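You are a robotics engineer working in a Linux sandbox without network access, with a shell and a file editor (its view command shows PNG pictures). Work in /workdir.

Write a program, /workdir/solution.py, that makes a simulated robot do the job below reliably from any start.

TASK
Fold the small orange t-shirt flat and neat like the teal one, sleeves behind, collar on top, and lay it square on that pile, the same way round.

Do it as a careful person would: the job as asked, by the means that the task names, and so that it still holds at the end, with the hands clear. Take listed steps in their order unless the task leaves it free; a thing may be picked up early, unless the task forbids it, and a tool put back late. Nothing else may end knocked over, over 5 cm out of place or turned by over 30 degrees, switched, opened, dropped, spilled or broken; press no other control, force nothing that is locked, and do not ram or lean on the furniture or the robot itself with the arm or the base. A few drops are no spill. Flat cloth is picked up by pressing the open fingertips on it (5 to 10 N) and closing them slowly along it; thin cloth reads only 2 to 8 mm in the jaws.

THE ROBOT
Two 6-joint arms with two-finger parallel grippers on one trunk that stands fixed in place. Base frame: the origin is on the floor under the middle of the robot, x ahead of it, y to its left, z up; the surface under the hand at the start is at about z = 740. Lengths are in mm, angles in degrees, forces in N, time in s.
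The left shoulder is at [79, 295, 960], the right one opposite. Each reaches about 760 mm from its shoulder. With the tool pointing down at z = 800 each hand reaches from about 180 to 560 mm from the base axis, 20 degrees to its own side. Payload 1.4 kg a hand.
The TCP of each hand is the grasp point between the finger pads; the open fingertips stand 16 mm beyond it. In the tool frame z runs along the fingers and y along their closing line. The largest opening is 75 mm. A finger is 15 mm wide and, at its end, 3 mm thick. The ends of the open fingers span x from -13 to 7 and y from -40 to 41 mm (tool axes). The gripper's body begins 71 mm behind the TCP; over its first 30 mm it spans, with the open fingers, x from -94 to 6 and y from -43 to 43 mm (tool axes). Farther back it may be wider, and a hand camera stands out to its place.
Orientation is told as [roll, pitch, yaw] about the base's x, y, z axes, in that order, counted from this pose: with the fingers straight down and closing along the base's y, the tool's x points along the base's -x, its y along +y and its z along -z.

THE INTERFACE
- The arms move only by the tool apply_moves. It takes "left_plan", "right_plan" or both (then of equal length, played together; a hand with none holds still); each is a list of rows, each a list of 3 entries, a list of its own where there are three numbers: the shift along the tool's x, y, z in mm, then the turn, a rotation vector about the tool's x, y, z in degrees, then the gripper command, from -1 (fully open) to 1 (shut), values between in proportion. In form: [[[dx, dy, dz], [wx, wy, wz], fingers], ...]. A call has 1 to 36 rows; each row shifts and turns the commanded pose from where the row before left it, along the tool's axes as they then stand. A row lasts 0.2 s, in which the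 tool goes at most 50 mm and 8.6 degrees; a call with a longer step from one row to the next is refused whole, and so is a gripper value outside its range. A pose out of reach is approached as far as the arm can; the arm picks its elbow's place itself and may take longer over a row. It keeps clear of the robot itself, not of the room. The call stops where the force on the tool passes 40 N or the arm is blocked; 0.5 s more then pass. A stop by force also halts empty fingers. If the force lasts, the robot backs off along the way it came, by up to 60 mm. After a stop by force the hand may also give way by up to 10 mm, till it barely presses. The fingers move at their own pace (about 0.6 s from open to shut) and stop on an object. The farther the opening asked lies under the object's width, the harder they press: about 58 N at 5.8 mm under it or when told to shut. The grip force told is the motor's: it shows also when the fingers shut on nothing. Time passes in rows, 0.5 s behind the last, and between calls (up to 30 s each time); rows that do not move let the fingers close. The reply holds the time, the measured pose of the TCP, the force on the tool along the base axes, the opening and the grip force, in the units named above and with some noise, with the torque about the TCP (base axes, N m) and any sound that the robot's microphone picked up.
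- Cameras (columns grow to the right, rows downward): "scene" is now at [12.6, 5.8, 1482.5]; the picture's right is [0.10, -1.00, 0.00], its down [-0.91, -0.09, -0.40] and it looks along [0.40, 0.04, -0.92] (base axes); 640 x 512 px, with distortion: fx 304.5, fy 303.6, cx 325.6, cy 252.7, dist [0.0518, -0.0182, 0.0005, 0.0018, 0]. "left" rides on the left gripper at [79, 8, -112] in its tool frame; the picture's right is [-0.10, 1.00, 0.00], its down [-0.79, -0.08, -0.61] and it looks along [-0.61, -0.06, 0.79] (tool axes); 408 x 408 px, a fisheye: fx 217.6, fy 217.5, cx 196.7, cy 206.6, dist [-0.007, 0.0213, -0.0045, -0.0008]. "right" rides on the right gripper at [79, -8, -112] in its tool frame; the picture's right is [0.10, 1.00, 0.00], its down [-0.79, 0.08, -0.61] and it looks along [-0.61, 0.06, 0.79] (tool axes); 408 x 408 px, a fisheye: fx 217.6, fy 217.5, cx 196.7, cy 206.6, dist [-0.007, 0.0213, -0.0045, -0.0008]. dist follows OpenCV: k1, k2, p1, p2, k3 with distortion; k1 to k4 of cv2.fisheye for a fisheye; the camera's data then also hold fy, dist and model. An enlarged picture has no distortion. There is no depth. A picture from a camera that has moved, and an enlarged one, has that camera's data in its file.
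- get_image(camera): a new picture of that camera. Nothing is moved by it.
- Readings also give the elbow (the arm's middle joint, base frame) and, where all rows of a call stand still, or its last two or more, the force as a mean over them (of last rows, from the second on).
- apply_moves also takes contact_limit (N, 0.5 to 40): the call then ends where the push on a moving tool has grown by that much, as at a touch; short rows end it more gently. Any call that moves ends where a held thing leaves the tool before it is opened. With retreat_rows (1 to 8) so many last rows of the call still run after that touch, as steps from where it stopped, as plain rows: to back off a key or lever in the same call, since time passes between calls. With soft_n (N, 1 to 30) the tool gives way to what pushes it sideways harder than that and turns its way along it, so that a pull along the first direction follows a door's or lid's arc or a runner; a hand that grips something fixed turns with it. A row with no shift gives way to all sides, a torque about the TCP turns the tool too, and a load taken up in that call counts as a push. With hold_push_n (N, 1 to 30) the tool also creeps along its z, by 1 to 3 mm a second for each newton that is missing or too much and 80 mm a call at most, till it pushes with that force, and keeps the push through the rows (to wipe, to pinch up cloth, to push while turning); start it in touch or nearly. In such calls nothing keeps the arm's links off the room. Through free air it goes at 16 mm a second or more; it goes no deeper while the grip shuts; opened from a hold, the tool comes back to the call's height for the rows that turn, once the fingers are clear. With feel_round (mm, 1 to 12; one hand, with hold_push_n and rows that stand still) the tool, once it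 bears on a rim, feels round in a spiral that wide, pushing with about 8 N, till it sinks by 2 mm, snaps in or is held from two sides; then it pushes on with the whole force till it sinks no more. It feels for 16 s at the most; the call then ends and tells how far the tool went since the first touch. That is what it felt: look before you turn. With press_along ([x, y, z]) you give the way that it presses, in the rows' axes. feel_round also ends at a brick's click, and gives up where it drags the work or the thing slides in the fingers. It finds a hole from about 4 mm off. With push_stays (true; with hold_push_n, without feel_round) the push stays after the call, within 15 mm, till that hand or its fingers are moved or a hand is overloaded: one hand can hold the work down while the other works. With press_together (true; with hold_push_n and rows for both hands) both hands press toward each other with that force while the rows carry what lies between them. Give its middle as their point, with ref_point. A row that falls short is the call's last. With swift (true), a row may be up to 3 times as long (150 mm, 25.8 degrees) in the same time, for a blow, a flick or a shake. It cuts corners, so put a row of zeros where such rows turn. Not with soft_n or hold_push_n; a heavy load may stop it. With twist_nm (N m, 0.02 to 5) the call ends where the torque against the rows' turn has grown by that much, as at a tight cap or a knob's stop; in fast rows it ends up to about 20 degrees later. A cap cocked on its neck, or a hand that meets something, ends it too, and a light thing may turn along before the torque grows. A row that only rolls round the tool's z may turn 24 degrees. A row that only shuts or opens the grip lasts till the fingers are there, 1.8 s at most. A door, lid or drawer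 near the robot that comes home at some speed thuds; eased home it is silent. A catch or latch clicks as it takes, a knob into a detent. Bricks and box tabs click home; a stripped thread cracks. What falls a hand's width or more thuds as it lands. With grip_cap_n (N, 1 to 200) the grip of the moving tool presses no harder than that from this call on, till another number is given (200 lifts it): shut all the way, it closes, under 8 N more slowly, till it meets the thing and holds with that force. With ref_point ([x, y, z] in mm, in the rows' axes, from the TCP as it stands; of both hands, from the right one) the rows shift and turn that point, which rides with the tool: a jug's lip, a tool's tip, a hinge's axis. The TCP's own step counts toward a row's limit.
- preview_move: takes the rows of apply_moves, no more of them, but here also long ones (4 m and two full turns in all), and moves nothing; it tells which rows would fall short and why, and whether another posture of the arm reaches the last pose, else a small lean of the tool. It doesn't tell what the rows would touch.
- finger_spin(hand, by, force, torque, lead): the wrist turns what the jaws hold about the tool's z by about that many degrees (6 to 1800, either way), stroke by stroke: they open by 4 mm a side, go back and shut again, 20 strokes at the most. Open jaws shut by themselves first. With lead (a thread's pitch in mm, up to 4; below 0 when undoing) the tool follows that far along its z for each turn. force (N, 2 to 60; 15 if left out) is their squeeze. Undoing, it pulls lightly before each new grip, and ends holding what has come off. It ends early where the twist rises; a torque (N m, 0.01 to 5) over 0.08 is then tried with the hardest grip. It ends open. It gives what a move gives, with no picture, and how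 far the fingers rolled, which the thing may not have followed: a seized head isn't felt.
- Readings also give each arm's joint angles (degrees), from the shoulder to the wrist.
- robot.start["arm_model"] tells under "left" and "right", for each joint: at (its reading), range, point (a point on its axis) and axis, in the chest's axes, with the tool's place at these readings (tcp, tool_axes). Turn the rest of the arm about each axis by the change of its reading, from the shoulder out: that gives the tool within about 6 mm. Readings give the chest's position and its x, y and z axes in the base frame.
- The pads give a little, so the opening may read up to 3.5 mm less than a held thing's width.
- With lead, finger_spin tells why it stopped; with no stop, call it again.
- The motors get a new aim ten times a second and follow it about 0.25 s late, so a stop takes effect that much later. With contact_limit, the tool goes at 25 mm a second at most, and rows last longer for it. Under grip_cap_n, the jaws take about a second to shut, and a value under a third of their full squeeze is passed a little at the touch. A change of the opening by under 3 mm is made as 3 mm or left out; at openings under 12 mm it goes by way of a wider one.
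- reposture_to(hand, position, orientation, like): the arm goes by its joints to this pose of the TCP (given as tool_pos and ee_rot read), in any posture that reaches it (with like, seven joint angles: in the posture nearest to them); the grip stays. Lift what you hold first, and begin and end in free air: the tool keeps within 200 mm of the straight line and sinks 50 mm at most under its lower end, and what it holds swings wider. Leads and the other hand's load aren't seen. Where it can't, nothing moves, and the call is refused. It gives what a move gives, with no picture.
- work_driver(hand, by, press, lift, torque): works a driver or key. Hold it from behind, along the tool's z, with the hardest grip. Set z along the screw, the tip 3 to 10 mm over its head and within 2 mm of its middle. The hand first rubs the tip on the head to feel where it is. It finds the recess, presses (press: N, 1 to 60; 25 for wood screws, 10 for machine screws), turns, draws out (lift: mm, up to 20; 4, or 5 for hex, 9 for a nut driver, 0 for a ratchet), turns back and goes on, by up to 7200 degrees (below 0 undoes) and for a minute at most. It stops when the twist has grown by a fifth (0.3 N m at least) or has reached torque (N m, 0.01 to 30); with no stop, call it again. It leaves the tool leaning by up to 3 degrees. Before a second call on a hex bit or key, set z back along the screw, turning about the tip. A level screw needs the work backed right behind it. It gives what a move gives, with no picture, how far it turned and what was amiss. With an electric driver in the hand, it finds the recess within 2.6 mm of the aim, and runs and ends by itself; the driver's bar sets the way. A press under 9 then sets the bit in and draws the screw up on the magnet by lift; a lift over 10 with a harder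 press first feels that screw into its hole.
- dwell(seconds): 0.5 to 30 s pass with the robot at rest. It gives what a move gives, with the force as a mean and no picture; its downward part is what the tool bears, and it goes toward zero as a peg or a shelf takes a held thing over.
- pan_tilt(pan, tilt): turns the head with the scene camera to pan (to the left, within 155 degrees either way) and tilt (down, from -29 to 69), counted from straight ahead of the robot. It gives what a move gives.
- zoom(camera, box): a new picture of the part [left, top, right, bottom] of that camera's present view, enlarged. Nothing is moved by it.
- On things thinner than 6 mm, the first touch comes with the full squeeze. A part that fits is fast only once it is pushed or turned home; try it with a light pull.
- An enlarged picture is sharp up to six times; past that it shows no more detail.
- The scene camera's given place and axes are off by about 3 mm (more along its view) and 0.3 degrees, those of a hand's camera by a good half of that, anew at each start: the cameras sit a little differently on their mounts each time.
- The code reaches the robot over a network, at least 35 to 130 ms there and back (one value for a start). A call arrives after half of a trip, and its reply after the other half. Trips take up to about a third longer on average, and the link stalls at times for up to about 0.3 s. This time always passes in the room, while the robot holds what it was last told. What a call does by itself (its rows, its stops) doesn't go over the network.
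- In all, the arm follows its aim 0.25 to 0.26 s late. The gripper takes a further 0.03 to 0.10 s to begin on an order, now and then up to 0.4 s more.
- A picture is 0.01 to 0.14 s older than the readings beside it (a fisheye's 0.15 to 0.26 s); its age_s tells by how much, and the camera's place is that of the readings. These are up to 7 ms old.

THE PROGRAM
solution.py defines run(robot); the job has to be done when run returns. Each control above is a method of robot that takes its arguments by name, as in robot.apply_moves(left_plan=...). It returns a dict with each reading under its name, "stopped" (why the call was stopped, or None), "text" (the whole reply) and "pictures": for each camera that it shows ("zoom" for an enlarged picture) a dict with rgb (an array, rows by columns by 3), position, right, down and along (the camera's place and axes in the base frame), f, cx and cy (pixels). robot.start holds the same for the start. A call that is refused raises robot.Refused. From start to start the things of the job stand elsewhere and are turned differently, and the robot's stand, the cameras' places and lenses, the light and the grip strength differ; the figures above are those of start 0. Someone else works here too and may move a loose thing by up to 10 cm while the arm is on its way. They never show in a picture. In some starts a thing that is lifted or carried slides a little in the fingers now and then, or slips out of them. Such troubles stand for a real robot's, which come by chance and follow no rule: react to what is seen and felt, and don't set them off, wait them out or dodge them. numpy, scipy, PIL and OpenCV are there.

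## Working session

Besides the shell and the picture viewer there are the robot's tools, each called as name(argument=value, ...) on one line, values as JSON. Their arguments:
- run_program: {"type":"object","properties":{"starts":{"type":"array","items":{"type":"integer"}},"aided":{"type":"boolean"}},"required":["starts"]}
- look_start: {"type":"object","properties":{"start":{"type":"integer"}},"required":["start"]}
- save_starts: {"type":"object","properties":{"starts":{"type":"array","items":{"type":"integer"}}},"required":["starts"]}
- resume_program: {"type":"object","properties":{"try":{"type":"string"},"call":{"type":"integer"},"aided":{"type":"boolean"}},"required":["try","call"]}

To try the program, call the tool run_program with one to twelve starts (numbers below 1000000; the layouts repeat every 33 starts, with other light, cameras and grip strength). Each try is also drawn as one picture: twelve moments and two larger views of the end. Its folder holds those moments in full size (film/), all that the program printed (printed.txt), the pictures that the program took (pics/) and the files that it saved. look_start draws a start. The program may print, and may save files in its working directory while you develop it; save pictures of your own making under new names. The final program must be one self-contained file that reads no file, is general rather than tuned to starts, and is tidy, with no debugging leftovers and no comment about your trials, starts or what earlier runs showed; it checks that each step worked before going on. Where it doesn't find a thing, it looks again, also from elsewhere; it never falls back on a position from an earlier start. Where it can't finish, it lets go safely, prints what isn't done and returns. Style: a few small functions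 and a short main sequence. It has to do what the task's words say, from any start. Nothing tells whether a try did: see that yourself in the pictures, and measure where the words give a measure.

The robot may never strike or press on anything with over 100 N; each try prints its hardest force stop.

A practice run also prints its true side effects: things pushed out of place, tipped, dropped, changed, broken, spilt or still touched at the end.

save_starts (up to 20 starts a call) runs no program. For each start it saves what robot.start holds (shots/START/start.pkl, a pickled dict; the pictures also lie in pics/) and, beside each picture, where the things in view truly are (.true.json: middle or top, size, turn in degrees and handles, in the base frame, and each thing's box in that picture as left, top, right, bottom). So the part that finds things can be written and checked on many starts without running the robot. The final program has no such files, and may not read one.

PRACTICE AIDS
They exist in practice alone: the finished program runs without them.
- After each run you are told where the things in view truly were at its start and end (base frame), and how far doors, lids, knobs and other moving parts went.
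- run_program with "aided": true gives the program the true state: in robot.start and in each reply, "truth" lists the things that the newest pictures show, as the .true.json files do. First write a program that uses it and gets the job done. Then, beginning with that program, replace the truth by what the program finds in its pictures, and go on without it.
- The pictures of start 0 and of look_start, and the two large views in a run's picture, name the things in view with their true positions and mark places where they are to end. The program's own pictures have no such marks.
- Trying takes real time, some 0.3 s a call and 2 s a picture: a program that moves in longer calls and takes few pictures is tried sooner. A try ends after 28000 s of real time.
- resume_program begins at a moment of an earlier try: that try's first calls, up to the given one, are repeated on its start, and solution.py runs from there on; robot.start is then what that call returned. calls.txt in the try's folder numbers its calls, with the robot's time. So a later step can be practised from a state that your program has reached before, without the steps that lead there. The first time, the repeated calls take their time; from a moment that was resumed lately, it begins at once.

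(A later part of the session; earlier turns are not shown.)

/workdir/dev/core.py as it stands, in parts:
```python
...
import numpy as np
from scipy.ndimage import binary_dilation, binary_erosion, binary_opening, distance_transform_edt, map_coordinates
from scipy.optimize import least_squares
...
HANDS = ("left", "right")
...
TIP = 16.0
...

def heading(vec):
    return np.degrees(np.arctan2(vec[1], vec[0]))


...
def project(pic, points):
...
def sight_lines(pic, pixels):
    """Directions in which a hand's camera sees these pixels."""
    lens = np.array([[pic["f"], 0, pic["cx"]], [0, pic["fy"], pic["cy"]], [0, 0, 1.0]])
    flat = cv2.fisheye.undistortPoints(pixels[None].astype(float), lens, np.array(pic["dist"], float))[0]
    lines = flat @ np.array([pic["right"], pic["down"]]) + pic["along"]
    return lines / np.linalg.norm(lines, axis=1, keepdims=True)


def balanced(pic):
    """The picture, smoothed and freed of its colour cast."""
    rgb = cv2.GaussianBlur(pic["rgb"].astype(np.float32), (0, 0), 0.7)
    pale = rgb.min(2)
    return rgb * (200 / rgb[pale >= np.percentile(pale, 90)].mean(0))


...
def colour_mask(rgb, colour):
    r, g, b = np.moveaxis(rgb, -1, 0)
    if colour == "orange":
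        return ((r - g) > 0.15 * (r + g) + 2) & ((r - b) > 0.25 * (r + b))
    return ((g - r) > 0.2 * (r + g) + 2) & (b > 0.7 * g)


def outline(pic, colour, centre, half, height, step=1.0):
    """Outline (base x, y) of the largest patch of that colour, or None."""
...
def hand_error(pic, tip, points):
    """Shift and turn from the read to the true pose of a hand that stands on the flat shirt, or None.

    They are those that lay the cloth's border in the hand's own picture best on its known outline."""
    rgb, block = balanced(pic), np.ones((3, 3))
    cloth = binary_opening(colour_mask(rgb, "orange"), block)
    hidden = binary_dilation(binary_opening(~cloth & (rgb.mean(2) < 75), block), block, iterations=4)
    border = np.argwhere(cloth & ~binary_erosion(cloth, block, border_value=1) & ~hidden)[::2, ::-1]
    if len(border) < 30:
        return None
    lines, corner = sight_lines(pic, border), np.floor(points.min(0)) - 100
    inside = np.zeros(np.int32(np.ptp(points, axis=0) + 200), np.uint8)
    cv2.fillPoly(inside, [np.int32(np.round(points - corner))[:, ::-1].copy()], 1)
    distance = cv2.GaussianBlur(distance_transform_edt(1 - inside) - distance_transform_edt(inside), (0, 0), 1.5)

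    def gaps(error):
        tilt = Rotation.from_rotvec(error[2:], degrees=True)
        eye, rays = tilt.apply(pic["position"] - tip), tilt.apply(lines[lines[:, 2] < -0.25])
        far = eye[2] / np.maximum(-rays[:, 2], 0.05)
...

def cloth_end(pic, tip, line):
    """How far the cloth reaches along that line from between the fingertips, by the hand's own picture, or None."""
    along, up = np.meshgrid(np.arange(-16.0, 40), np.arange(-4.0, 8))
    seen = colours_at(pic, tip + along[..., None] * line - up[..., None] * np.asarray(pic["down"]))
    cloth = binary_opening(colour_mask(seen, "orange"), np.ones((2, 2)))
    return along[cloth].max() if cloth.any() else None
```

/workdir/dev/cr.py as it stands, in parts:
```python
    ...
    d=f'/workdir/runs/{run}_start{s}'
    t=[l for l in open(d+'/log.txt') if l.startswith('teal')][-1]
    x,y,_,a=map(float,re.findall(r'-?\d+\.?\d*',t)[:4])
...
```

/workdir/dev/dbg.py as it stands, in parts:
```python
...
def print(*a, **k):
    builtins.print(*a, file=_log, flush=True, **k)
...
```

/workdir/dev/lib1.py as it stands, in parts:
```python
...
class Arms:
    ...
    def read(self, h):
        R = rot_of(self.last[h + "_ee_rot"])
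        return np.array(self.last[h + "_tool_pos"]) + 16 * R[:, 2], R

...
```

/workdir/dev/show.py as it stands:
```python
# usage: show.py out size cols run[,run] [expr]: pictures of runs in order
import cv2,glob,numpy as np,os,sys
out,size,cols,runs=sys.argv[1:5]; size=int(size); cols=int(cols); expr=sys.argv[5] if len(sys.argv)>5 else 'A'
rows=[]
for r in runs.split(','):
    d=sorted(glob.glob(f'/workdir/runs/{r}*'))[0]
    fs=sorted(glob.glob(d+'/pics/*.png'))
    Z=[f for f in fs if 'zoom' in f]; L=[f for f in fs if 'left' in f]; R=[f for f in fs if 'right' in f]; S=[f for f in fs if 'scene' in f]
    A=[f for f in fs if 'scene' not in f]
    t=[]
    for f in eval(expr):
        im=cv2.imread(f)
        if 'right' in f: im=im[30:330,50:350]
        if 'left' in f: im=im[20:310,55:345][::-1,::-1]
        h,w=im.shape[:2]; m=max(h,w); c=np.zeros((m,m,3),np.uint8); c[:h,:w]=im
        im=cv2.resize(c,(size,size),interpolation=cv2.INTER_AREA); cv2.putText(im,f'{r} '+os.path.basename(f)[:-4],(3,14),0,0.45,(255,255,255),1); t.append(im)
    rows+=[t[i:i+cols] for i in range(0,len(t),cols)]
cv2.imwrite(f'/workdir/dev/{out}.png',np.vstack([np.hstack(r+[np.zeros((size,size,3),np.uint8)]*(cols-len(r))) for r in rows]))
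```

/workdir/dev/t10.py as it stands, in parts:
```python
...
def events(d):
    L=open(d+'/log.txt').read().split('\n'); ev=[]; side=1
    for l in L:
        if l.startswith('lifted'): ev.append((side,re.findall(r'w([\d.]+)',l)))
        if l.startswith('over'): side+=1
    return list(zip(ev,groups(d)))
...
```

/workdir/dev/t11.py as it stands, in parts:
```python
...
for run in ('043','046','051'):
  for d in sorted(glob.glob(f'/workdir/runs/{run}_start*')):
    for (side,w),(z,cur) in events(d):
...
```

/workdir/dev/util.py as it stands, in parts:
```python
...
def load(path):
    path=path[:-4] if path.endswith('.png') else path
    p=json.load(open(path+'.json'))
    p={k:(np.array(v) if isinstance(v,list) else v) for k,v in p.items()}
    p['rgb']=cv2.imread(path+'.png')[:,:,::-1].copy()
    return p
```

View /workdir/dev/a.png

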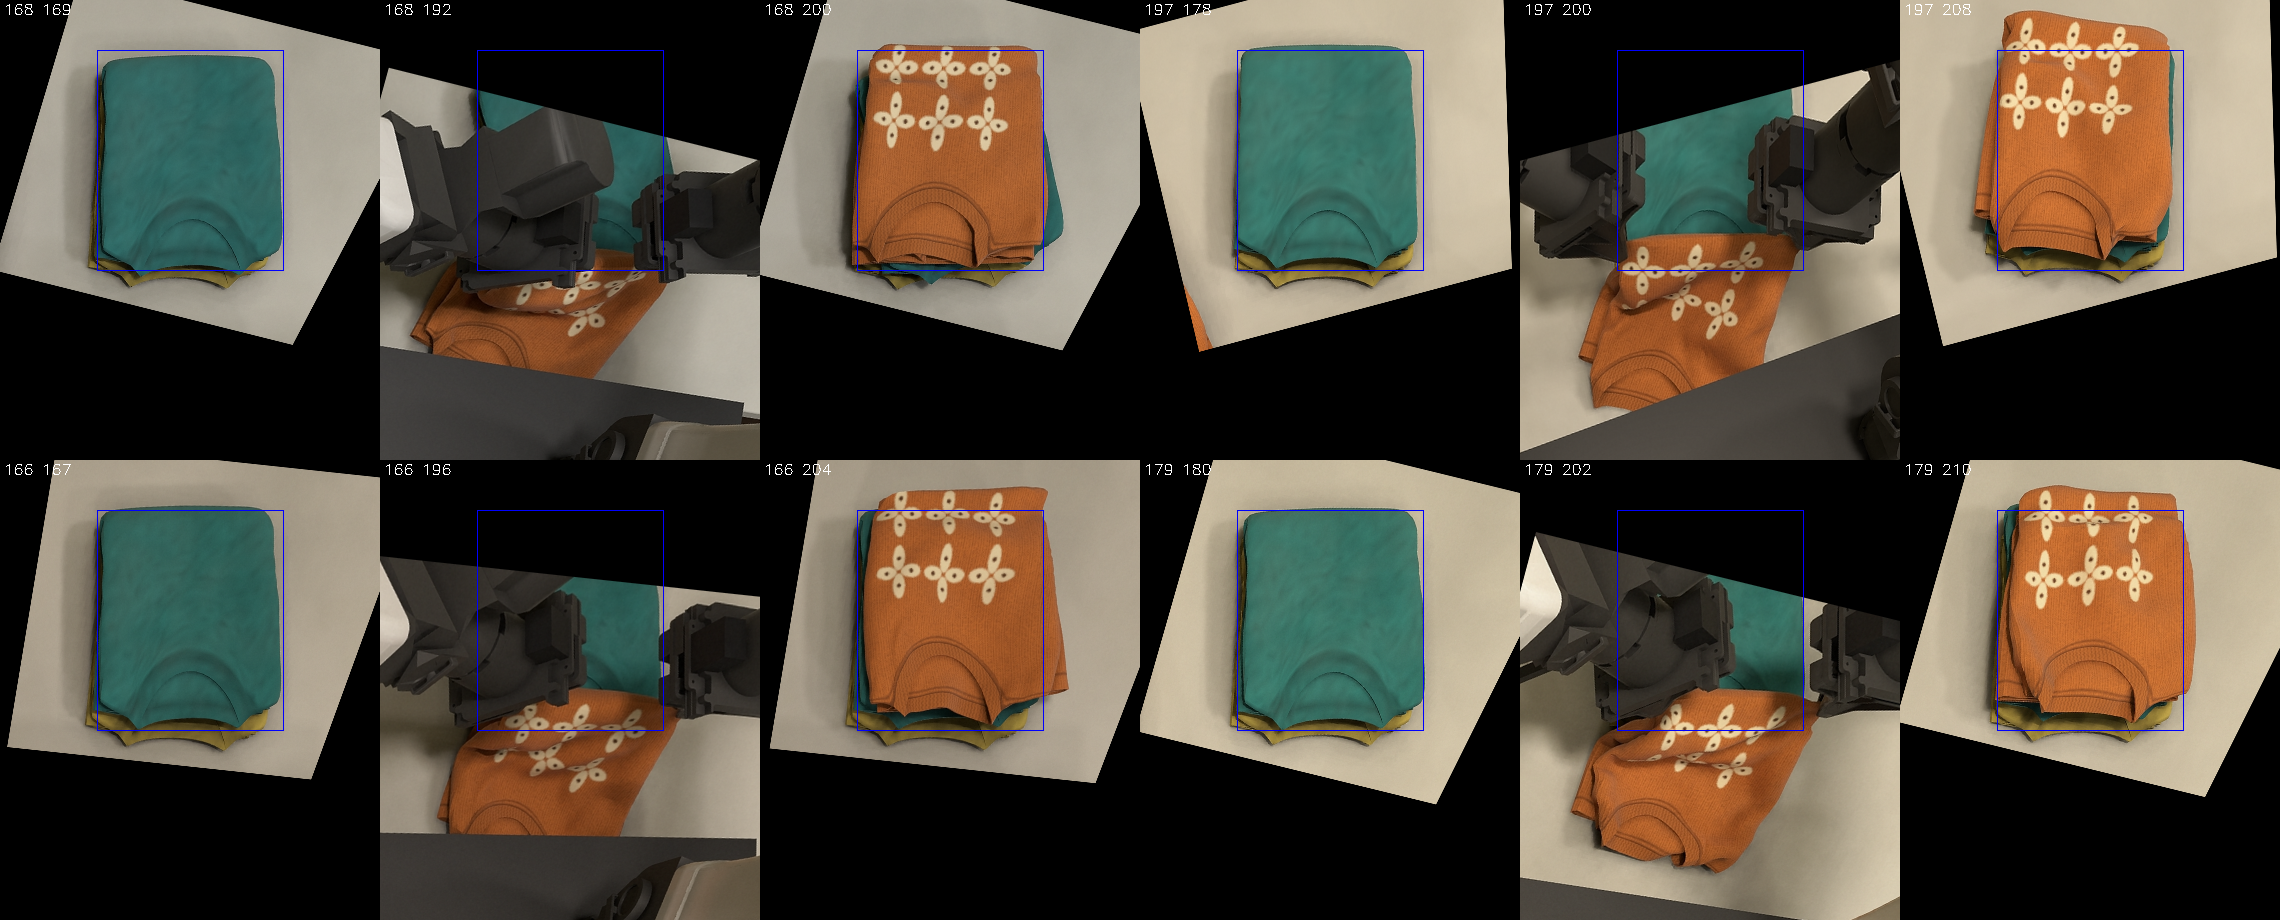

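```bash
cd /workdir/dev; python3 show.py a 380 5 061_start169,061_start170 "L[1:10] if '169' in r else L[1:8]"
```

```text
(no output)
```

View /workdir/dev/a.png

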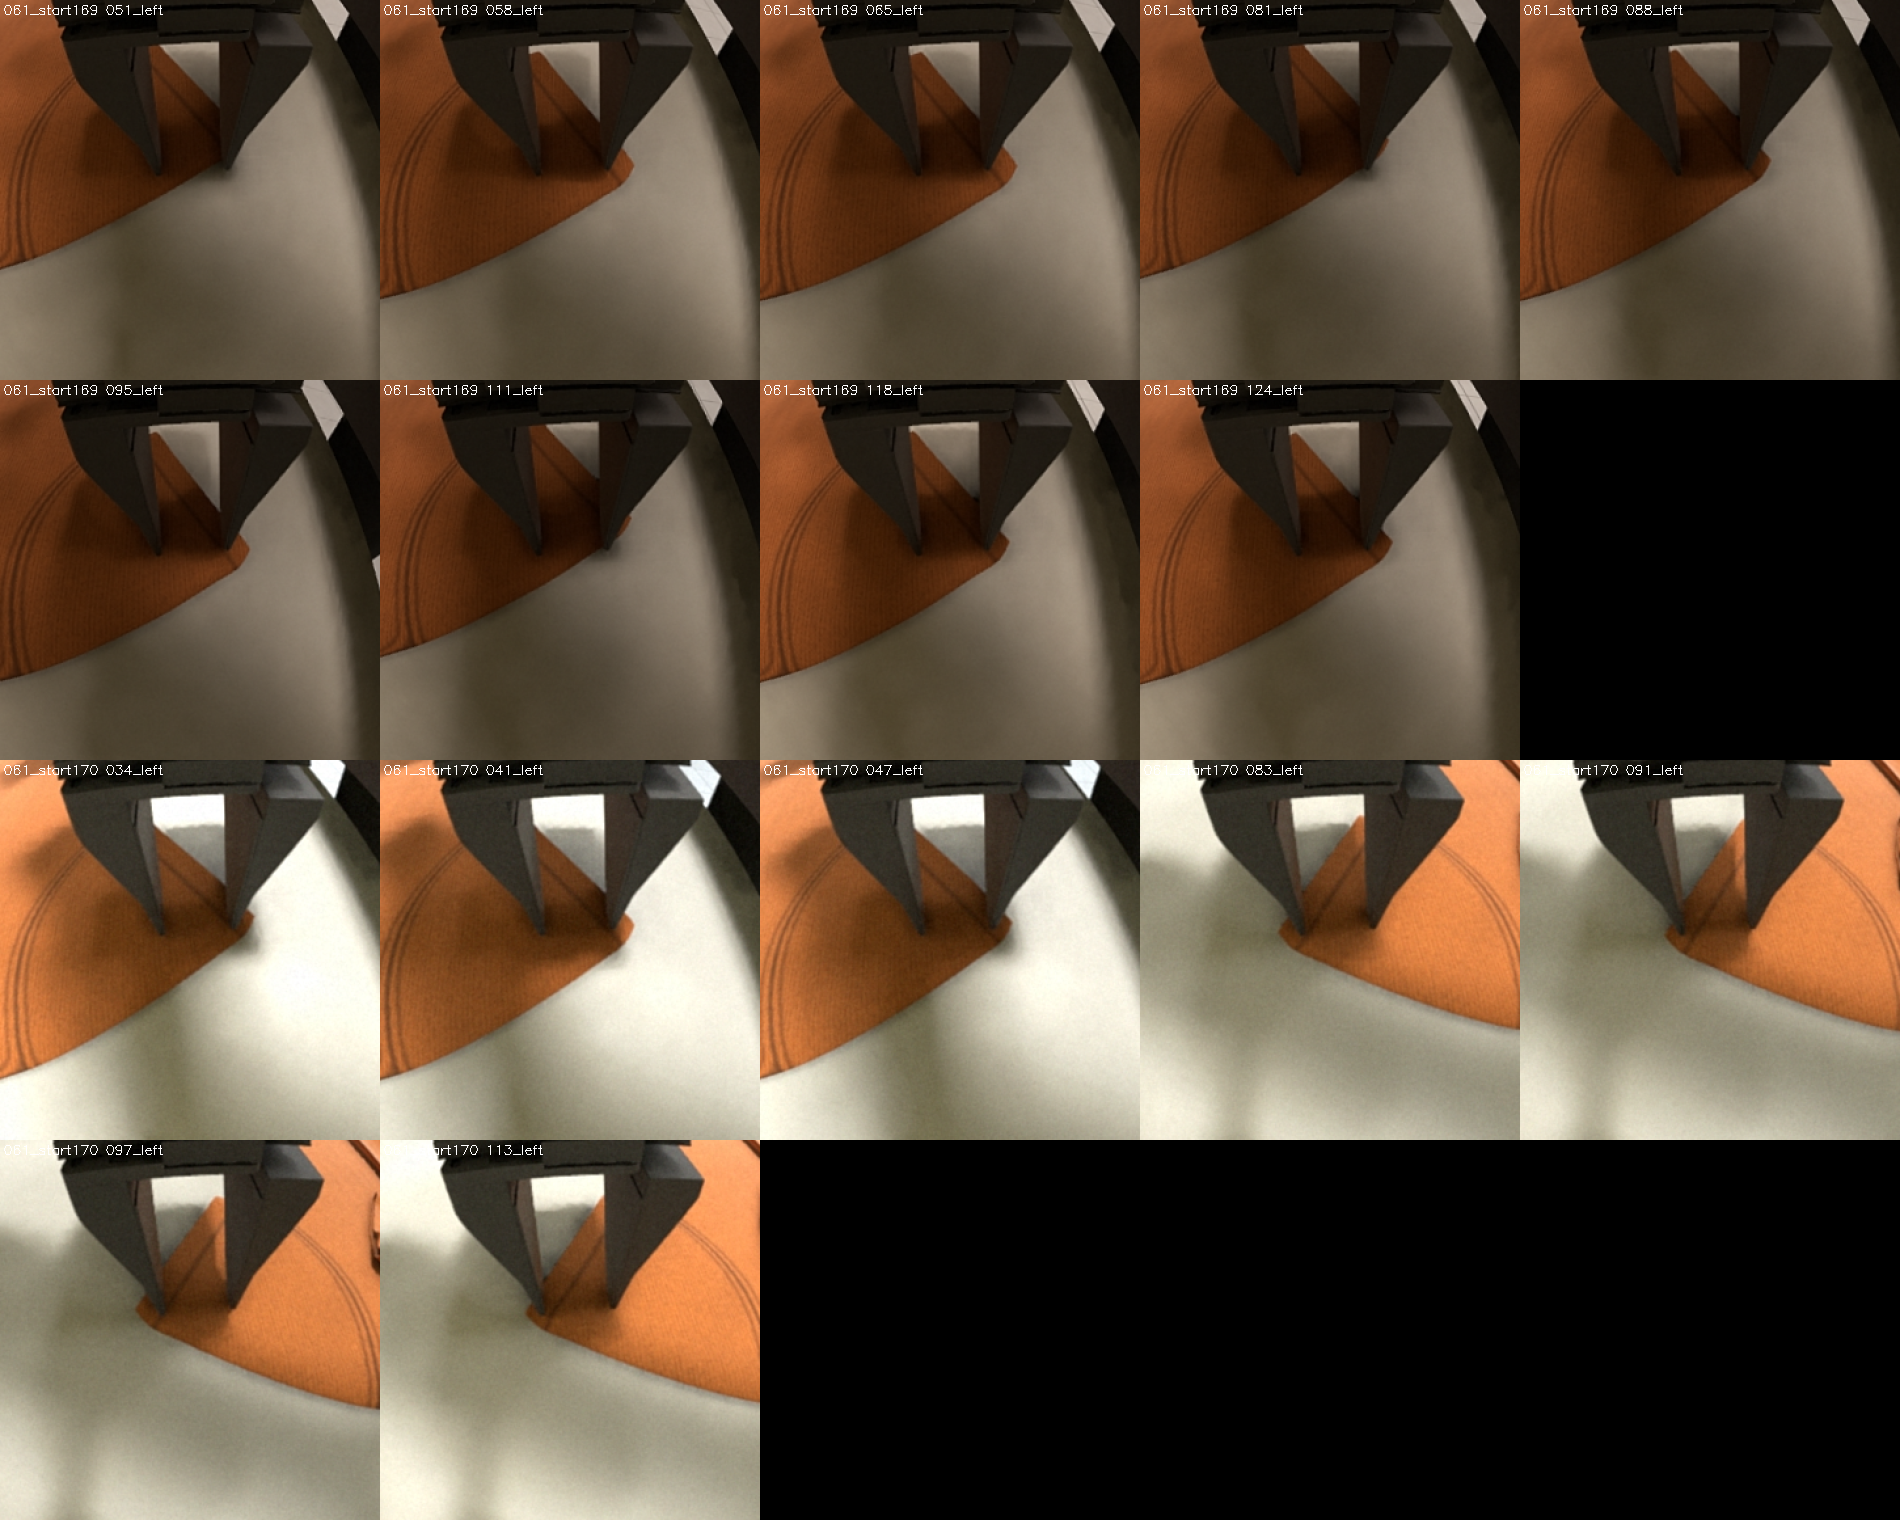

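```bash
cd /workdir/dev; cat util.py; cat t12.py | head -60; head -c 700 ../runs/061_start169/pics/058_left.json; sed -n 56,60p ../runs/061_start169/calls.txt | cut -c1-200
```

```text
import sys,json,glob,os; sys.path.insert(0,'/workdir/dev')
import numpy as np, cv2
def load(path):
    path=path[:-4] if path.endswith('.png') else path
    p=json.load(open(path+'.json'))
    p={k:(np.array(v) if isinstance(v,list) else v) for k,v in p.items()}
    p['rgb']=cv2.imread(path+'.png')[:,:,::-1].copy()
    return p
import core, core_051
from pnp import *
import time
rows=pickle.load(open('pnp.pkl','rb'))
rows=[r for r in rows if r['run'] in('051','046')]
cache={}
class A:
    def __init__(s,p,tip): s.p,s.tip=p,tip
    def pose(s,h): return s.tip,None
    def picture(s,h): return s.p
for prior in (0.3,):
    core.CFG={'prior':prior}; D={h:[] for h in HANDS}; t=time.time(); none=[]
    for r in rows:
        if r['z'] not in cache: cache[r['z']]=outline(load(r['z']),'orange',(430,50),400,3)
        p=load(r['f']); tip,R=toolpose(p,r['h']); e=hand_error(p,tip,cache[r['z']])
        m=core_051.hand_offset(A(p,tip),r['h'],cache[r['z']],tip)
        if e is None or m is None: none.append((r['st'],r['h'],r['side'],round(r['inl'],2),m)); continue
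        y=R[:,1]; old=Rotation.from_rotvec(r['x'][:3],degrees=True).as_matrix()
        d=[*(e[0][:2]+m[:2]),*(r['x'][3:5]+m[:2]),np.degrees((e[1]@y)[2]-(old@y)[2]),np.degrees((e[1]@y)[2]-y[2])]
        D[r['h']].append(d)
        if np.abs(d[:2]).max()>4.5 or (abs(d[4])>1.5 and r['h']=='left'): print(r['st'],r['h'],r['side'],np.round(d,1),'w',r['w'],'inl %.2f'%r['inl'])
    print(prior,'t',(time.time()-t)/len(rows),'none',none)
    for h in HANDS: a=np.array(D[h]); print(h,len(a),'mean',np.median(a,0).round(2),'std',a.std(0).round(2),'max',np.abs(a).max(0).round(1))
{"position": [282.2, 211.3, 868.7], "right": [0.996, -0.0522, -0.0727], "down": [0.0044, -0.7829, 0.6222], "along": [-0.0893, -0.6199, -0.7796], "f": 217.6, "cx": 196.7, "cy": 206.6, "fy": 217.5, "dist": [-0.007, 0.0213, -0.0045, -0.0008], "model": "fisheye", "age_s": 0.189}56 61.8 s get_image
57 62.0 s get_image
58 67.8 s apply_moves
59 68.8 s apply_moves
60 70.2 s apply_moves
```

```bash
cd /workdir/dev; grep -n "def toolpose" -A12 pnp.py; cat > t13.py <<'E'
# hand_error on the logged side-fold pictures; draws the border points in the plane
from util import *
from core import *
import core,re,pickle
MOUNT={'left':(np.array([79,8,-112.]),np.array([[-0.10,1.00,0.0],[-0.79,-0.08,-0.61],[-0.61,-0.06,0.79]])),'right':(np.array([79,-8,-112.]),np.array([[0.10,1.00,0.0],[-0.79,0.08,-0.61],[-0.61,0.06,0.79]]))}
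def toolpose(p,h):
    o,M=MOUNT[h]; u,_,vt=np.linalg.svd(M); M=u@vt
    R=np.array([p['right'],p['down'],p['along']]).T@M
    return p['position']+R@(np.array([0,0,TIP])-o),R
def cases(run,s):
    fs=sorted(glob.glob(f'/workdir/runs/{run}_start{s}/pics/*.png')); z=None; out=[]
    for f in fs:
        if 'zoom' in f: z=f
        elif z and 'left' in f:
            o=outline(load(z),'orange',(430,50),400,3)
            if o is None or np.ptp(o,axis=0).min()<280: break
            out.append((f,o))
    return out
if __name__=='__main__':
    tiles=[]
    for s in sys.argv[2].split(','):
        for f,o in cases(sys.argv[1],s):
            p=load(f); tip,R=toolpose(p,'left'); e=hand_error(p,tip,o)
            rgb,block=balanced(p),np.ones((3,3))
            cloth=binary_opening(colour_mask(rgb,'orange'),block)
            hidden=binary_dilation(binary_opening(~cloth&(rgb.mean(2)<75),block),block,iterations=4)
            b=cloth&~binary_erosion(cloth,block,border_value=1)&~hidden
            im=p['rgb'][...,::-1].copy(); im[b]=(0,255,0)
            if e is not None:
                P=(np.c_[o,np.full(len(o),tip[2])]-tip-e[0])@e[1]+tip
                for u in project(p,P).astype(int)[::3]:
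                    if 0<=u[0]<408 and 0<=u[1]<408: im[u[1],u[0]]=(255,0,255)
                print(s,f[-12:-9],'read %.1f'%np.degrees(R[2,1]),'err %.1f'%np.degrees((e[1]@R)[2,1]-R[2,1]),e[0][:2].round(1),Rotation.from_matrix(e[1]).as_rotvec(degrees=True).round(1))
            tiles.append(im)
    while len(tiles)%5: tiles.append(tiles[0]*0)
    cv2.imwrite('a.png',np.vstack([np.hstack(tiles[i:i+5]) for i in range(0,min(len(tiles),15),5)]))
E
python3 t13.py 061 169,170
```

```text
8:def toolpose(p,h):
9-    C=np.array([p['right'],p['down'],p['along']]).T
10-    U,_,Vt=np.linalg.svd(C@CAX[h]); R=U@Vt
11-    return p['position']-R@CAM[h]+16*R[:,2],R
12-def rays(p,uv):
13-    K=np.array([[p['f'],0,p['cx']],[0,p['fy'],p['cy']],[0,0,1.]])
14-    xy=cv2.fisheye.undistortPoints(uv[None].astype(float),K,np.array(p['dist'],float))[0]
15-    d=xy[:,:1]*p['right']+xy[:,1:]*p['down']+p['along']
16-    return d/np.linalg.norm(d,axis=1,keepdims=True)
17-def border(p):
18-    rgb=cv2.GaussianBlur(p['rgb'].astype(np.float32),(0,0),0.7)
19-    pale=rgb.min(2); white=rgb[pale>=np.percentile(pale,90)].mean(0); rgb=rgb*(200/white)
20-    cloth=colour_mask(rgb,'orange').astype(np.uint8)
169 051 read 0.3 err 4.4 [-2.9 15.5] [ 4.6 -4.   5.1]
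169 058 read -4.3 err 1.9 [-0.9 14.9] [ 6.3 -1.4  4.2]
169 065 read -1.9 err -2.9 [ 2.3 15.8] [4.9 3.4 3.5]
169 081 read 0.6 err -2.0 [-0.8 17.7] [4.9 2.4 2.5]
169 088 read 1.8 err 5.4 [-0.5 16.9] [ 7.  -4.8  5. ]
169 095 read -5.8 err -1.4 [-0.7 15.5] [4.7 1.8 2.9]
169 111 read 0.9 err -2.2 [-0.4 18.3] [5.6 2.8 2.5]
169 118 read 1.5 err -3.6 [ 1.1 18.8] [6.2 4.2 2.4]
169 124 read 3.4 err -5.5 [ 2.7 20.4] [6.3 6.1 2.3]
169 160 read -0.8 err 7.0 [-9.2  7.5] [0.4 7.  1.3]
169 166 read -6.5 err 6.7 [-9.1  8.7] [0.3 6.7 1.6]
169 174 read -7.4 err 6.6 [-8.5  8.4] [0.6 6.6 1.6]
170 034 read 0.3 err 5.5 [1.2 1.4] [ 3.5 -5.4  0.9]
170 041 read -5.2 err 0.4 [3.8 0. ] [ 0.7 -0.4 -0.5]
170 047 read -0.5 err 0.6 [ 4.6 -1.3] [ 1.  -0.6  0.3]
170 083 read 0.7 err 2.7 [-1.8  0.1] [-1.2 -2.8  0.4]
170 091 read -2.4 err 2.3 [ 0.3 -2.8] [-0.8 -2.4 -0.5]
170 097 read -2.8 err 1.9 [ 0.5 -3.5] [ 0.2 -1.9 -1. ]
170 131 read -1.4 err 0.5 [-5.8  3. ] [0.2 0.5 0.1]
```

View /workdir/dev/a.png

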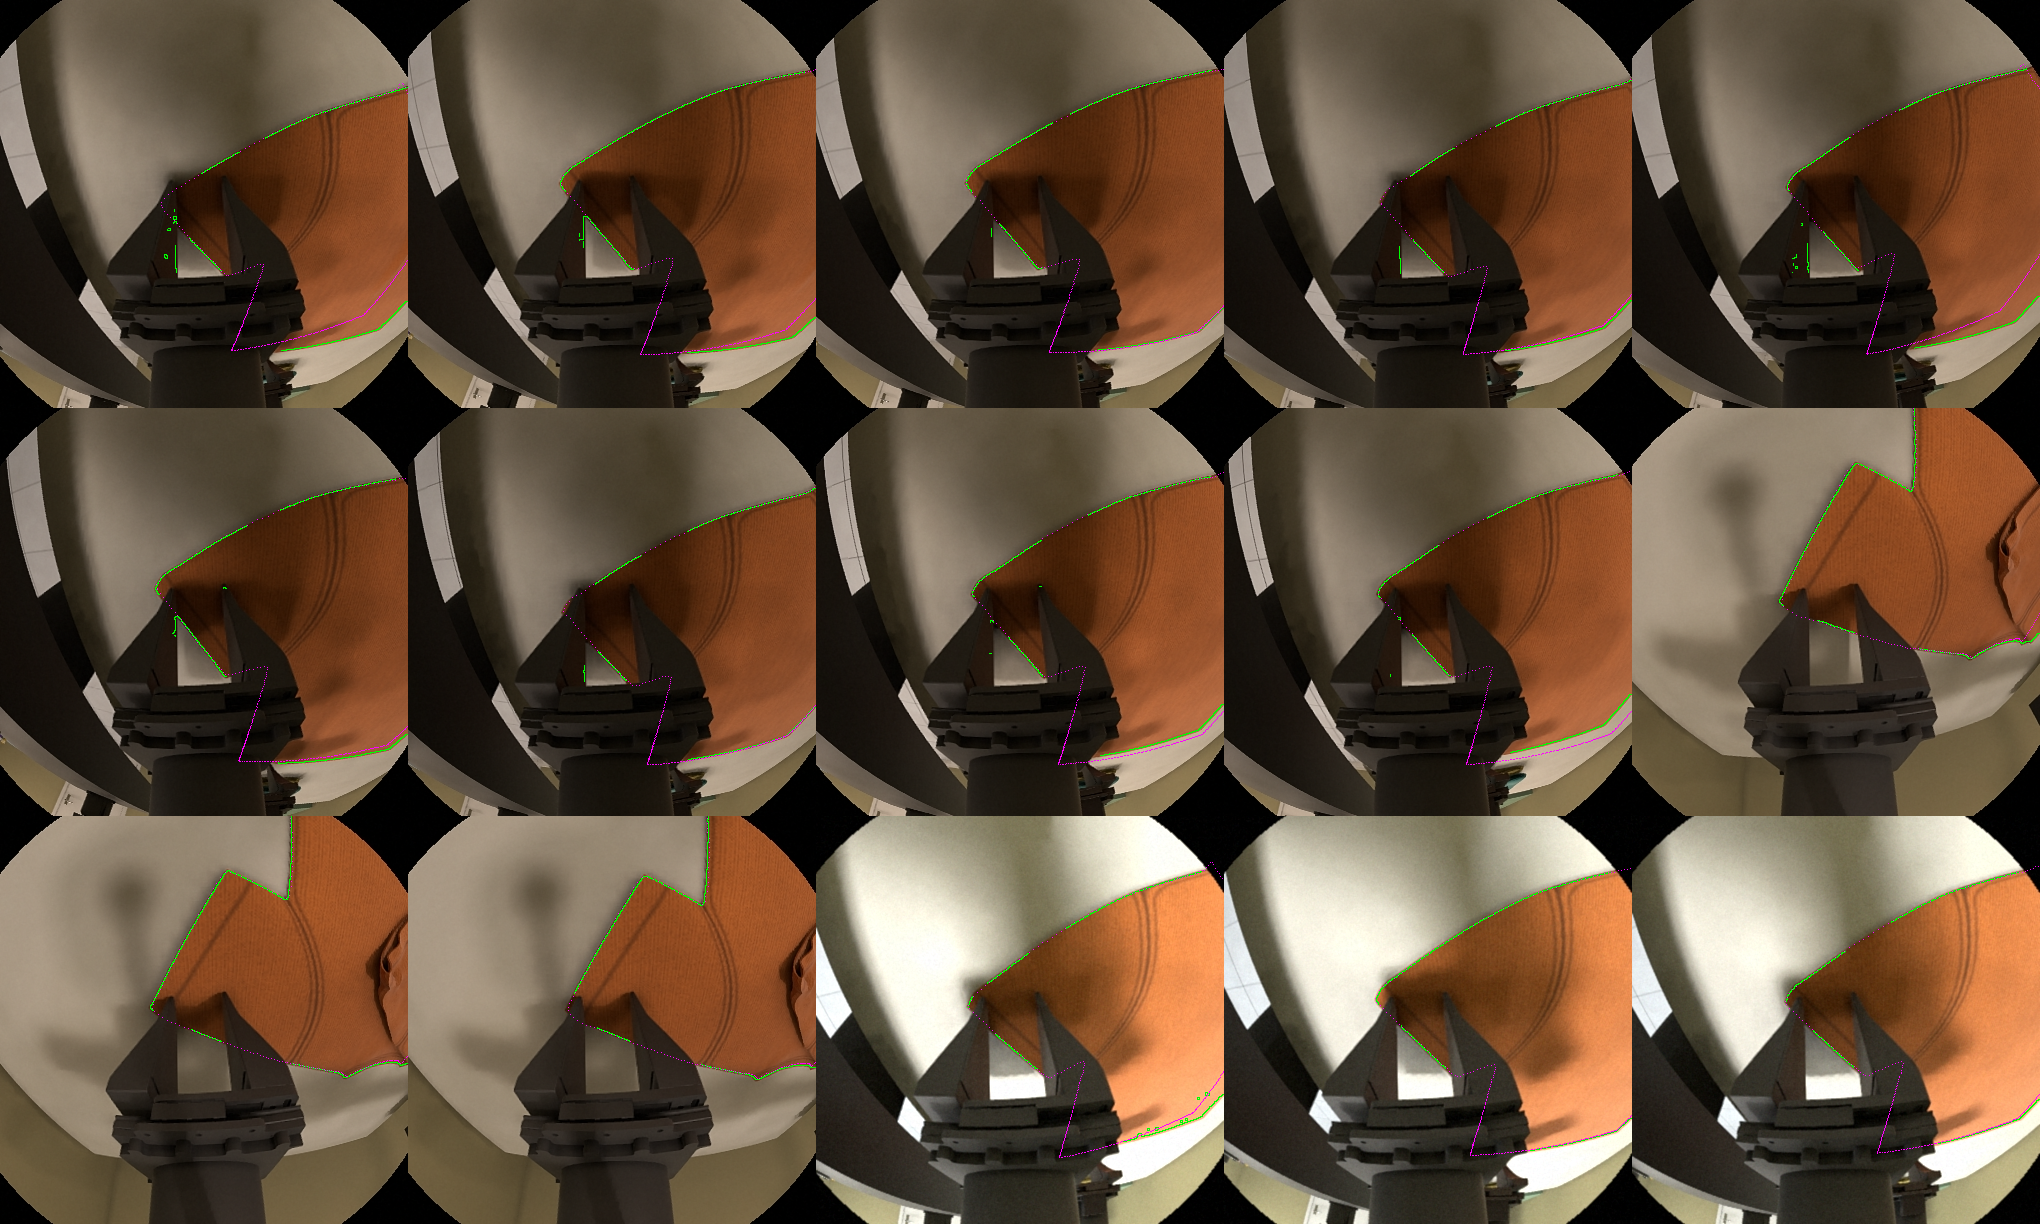

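```bash
cd /workdir/dev; cp core.py core_061.py; cp steps.py steps_061.py; cp dbg.py dbg_061.py; python3 - <<'E'
p='core.py'; s=open(p).read()
a=s.index("    lines, corner = sight_lines(pic, border)"); b=s.index("def cloth_end")
s=s[:a]+'''    lines, model = sight_lines(pic, border), np.c_[points - tip[:2], np.zeros(len(points))]

    def gaps(error):
        tilt = Rotation.from_rotvec(error[2:], degrees=True)
        rays, known = tilt.apply(lines), normed(model - tilt.apply(pic["position"] - tip) - [*error[:2], 0])
        normals = normed(np.cross(np.roll(known, 4, 0), np.roll(known, -4, 0)))
        return pic["f"] * np.sum(rays * normals[cKDTree(known).query(rays)[1]], 1)

    def cost(error, scale):
        gap = gaps(error)
        return np.append(gap / (1 + (gap / scale) ** 2) ** 0.3, 0.3 * error[2:])

    error = np.zeros(5)
    for scale in (15, 5, 1.5):
        error = least_squares(cost, error, args=(scale,), max_nfev=20).x
    if np.mean(np.abs(gaps(error)) < 3) < 0.7 or np.linalg.norm(error[:2]) > 35:
        return None
    return np.append(error[:2], 0), Rotation.from_rotvec(error[2:], degrees=True).as_matrix()


'''+s[b:]
s=s.replace('''    lines = flat @ np.array([pic["right"], pic["down"]]) + pic["along"]
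    return lines / np.linalg.norm(lines, axis=1, keepdims=True)
''','''    return normed(flat @ np.array([pic["right"], pic["down"]]) + pic["along"])
''')
s=s.replace('''def heading(vec):''','''def normed(vectors):
    return vectors / np.maximum(np.linalg.norm(vectors, axis=-1, keepdims=True), 1e-9)


def heading(vec):''')
s=s.replace("distance_transform_edt, map_coordinates","distance_transform_edt")
open(p,'w').write(s)
E
cat > t14.py <<'E'
from t13 import *
import core_061,time
run=sys.argv[1]
for s in sys.argv[2].split(','):
  for h in ('left','right'):
    out=[];last=None
    for f,o in cases(run,s):
        if h=='right':
            f=f[:-12]+'%03d_right.png'%(int(f[-12:-9])+1)
            if not os.path.exists(f): continue
        p=load(f); tip,R=toolpose(p,h); t=time.time(); e=hand_error(p,tip,o); t=time.time()-t; e0=core_061.hand_error(p,tip,o)
        side=tip[0]>420
        if side!=last: out.append('|'); last=side
        out.append('None' if e is None else '%.1f(%s %d,%d)'%(np.degrees((e[1]@R)[2,1]-R[2,1]),'-' if e0 is None else '%.0f'%np.degrees((e0[1]@R)[2,1]-R[2,1]),*e[0][:2].round()))
    print(s,h[0],' '.join(out),'%.2fs'%t)
E
python3 t14.py 061 165,166,167,168,169,170,171,178,179,180,190,197
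```

```text
165 l | 1.3(1 -2,-2) 1.3(1 -1,-3) | 3.2(4 -8,-1) 3.4(4 -8,-3) 3.5(4 -8,-3) -0.2(-1 -12,7) -0.2(-1 -12,7) 0.12s
165 r | 3.4(2 -8,0) 3.4(2 -6,1) | 0.4(1 -11,-1) 0.8(1 -8,1) 0.2(0 -14,0) 0.6(1 -11,1) 0.11s
166 l | 0.8(1 5,6) 0.9(2 6,5) 0.6(2 7,4) | 2.5(2 5,8) 3.1(3 7,7) 0.13s
166 r | -0.6(-1 3,-1) | -1.5(-1 1,1) 0.11s
167 l | 0.8(3 8,2) 0.8(1 9,0) | 2.6(2 0,4) 2.5(2 -1,4) 0.11s
167 r | 0.0(-0 3,2) -0.2(-2 3,3) | -2.7(-3 -5,3) -2.2(-2 -1,4) 0.10s
168 l | 1.1(1 -3,2) 0.9(1 -2,0) | 2.1(2 -9,0) 3.1(3 -7,-1) 2.6(2 -8,-2) 0.14s
168 r | 0.8(-1 -3,-1) | -2.0(-2 -5,0) 0.12s
169 l | -3.0(4 0,17) -3.0(2 1,16) -3.5(-3 3,16) -2.6(-2 0,18) -2.6(5 2,19) -2.8(-1 0,16) -2.5(-2 1,19) -2.3(-4 3,19) -2.2(-5 4,20) | 7.3(7 -9,8) 7.2(7 -9,9) 7.1(7 -9,9) 0.12s
169 r | 4.3(2 -4,-8) 4.5(-0 0,-9) 4.5(2 1,-10) 4.2(1 -4,-8) 4.4(2 -1,-10) 4.3(2 -1,-10) 4.7(- 2,-8) 4.9(- 12,-9) 4.0(-0 -3,-13) | 0.7(1 -7,-6) 1.0(1 -3,-7) 1.2(1 -1,-7) 0.14s
170 l | 0.6(5 4,3) 0.3(0 5,0) 0.1(1 6,-1) | 2.2(3 -1,-1) 2.0(2 1,-3) 2.2(2 -1,-3) None 1.4(0 -6,4) 0.12s
170 r | -4.0(-4 -1,2) | -6.0(-6 -3,3) -6.1(-6 -3,2) -6.2(-6 -3,1) 0.12s
171 l | -2.0(-1 -2,3) -2.1(-1 -1,2) | 3.4(3 -7,0) 3.7(3 -6,0) 0.14s
171 r | -1.8(-2 -9,4) -2.0(-2 -8,5) | -3.9(-4 -12,4) -3.3(-3 -7,6) 0.12s
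178 l | 0.9(-1 10,-1) 0.4(-2 12,-3) | 0.9(1 1,-4) 0.9(1 0,-6) 0.14s
178 r | 0.7(-1 5,-5) 0.9(-1 7,-5) | -1.7(-1 3,-4) 0.12s
179 l | -0.2(-0 -1,4) -0.3(-0 1,2) | 3.0(3 -1,5) 3.6(3 0,5) 0.12s
179 r | 1.4(1 5,-6) 1.0(1 2,-7) | -0.7(-0 4,-7) 0.13s
180 l | 0.0(-0 1,7) -0.4(1 3,5) -0.4(2 4,4) | 3.8(3 -4,2) 3.8(3 -7,1) 3.9(3 -7,-1) 0.14s
180 r | -1.1(-1 -3,4) -1.6(-2 -3,4) | -3.5(-3 -5,3) 0.12s
190 l | 0.3(0 -3,-3) 0.5(1 -2,-4) | 3.4(3 5,8) 3.7(3 5,10) 3.3(3 4,9) 1.9(1 3,7) 1.8(1 3,8) 0.12s
190 r | 3.0(3 4,-3) 3.0(5 4,-4) | -0.6(-1 0,-2) -0.5(-1 -2,0) 0.13s
197 l | -3.7(-2 4,14) -4.0(-4 6,13) -4.0(-4 8,11) | 7.5(7 3,9) 8.3(8 5,8) 0.12s
197 r | -2.5(-4 5,-4) -2.2(-1 7,-4) -2.9(-5 8,-4) | -3.5(- 8,-2) 0.12s
```

```bash
cd /workdir/dev; cat > hp.py <<'E'
# usage: hp.py out run stage(3|4) hand starts|all : the hand's picture at the last press of each pinch
from t13 import *
out,run,stage,hands=sys.argv[1],sys.argv[2],int(sys.argv[3]),sys.argv[4].split(',')
starts=sys.argv[5].split(',') if sys.argv[5]!='all' else sorted([d.split('start')[-1] for d in glob.glob(f'/workdir/runs/{run}_start*')],key=int)
tiles=[]
for s in starts:
    d=f'/workdir/runs/{run}_start{s}'; st=1; last={}
    pics={h:[(f,toolpose(load(f),h)) for f in sorted(glob.glob(d+f'/pics/*_{h}.png'))] for h in hands}
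    for l in open(d+'/log.txt'):
        if l.startswith('over'): st+=1
        if l.startswith('pressed'):
            for h in hands:
                if "'%s'"%h in l: last[h]=np.array(re.search(r'\| %s \[([^\]]*)\]'%h[0],l).group(1).split(),float)
        if l.startswith('lifted') and min(st,4)==stage:
            w=dict(zip(HANDS,re.findall(r'w([\d.]+)',l)))
            for h in hands:
                f,(tip,R)=min(pics[h][::-1],key=lambda c:round(np.linalg.norm(c[1][0]-last[h])/1.5))
                im=cv2.imread(f).astype(float); im=(im*(200/np.percentile(im,92))).clip(0,255).astype(np.uint8)
                u=project(load(f),tip).astype(int); im=cv2.resize(im[u[1]-90:u[1]+90,u[0]-90:u[0]+90],(300,300),interpolation=cv2.INTER_CUBIC)
                cv2.putText(im,f'{s} {h[0]} w{w[h]} z{tip[2]:.0f}',(3,16),0,0.55,(0,0,255) if float(w[h])<1.3 else (0,90,0),2); tiles.append(im)
while len(tiles)%6: tiles.append(tiles[0]*0)
cv2.imwrite(out+'.png',np.vstack([np.hstack(tiles[i:i+6]) for i in range(0,len(tiles),6)]))
E
python3 hp.py a 061 4 left,right all
```

```text
(no output)
```

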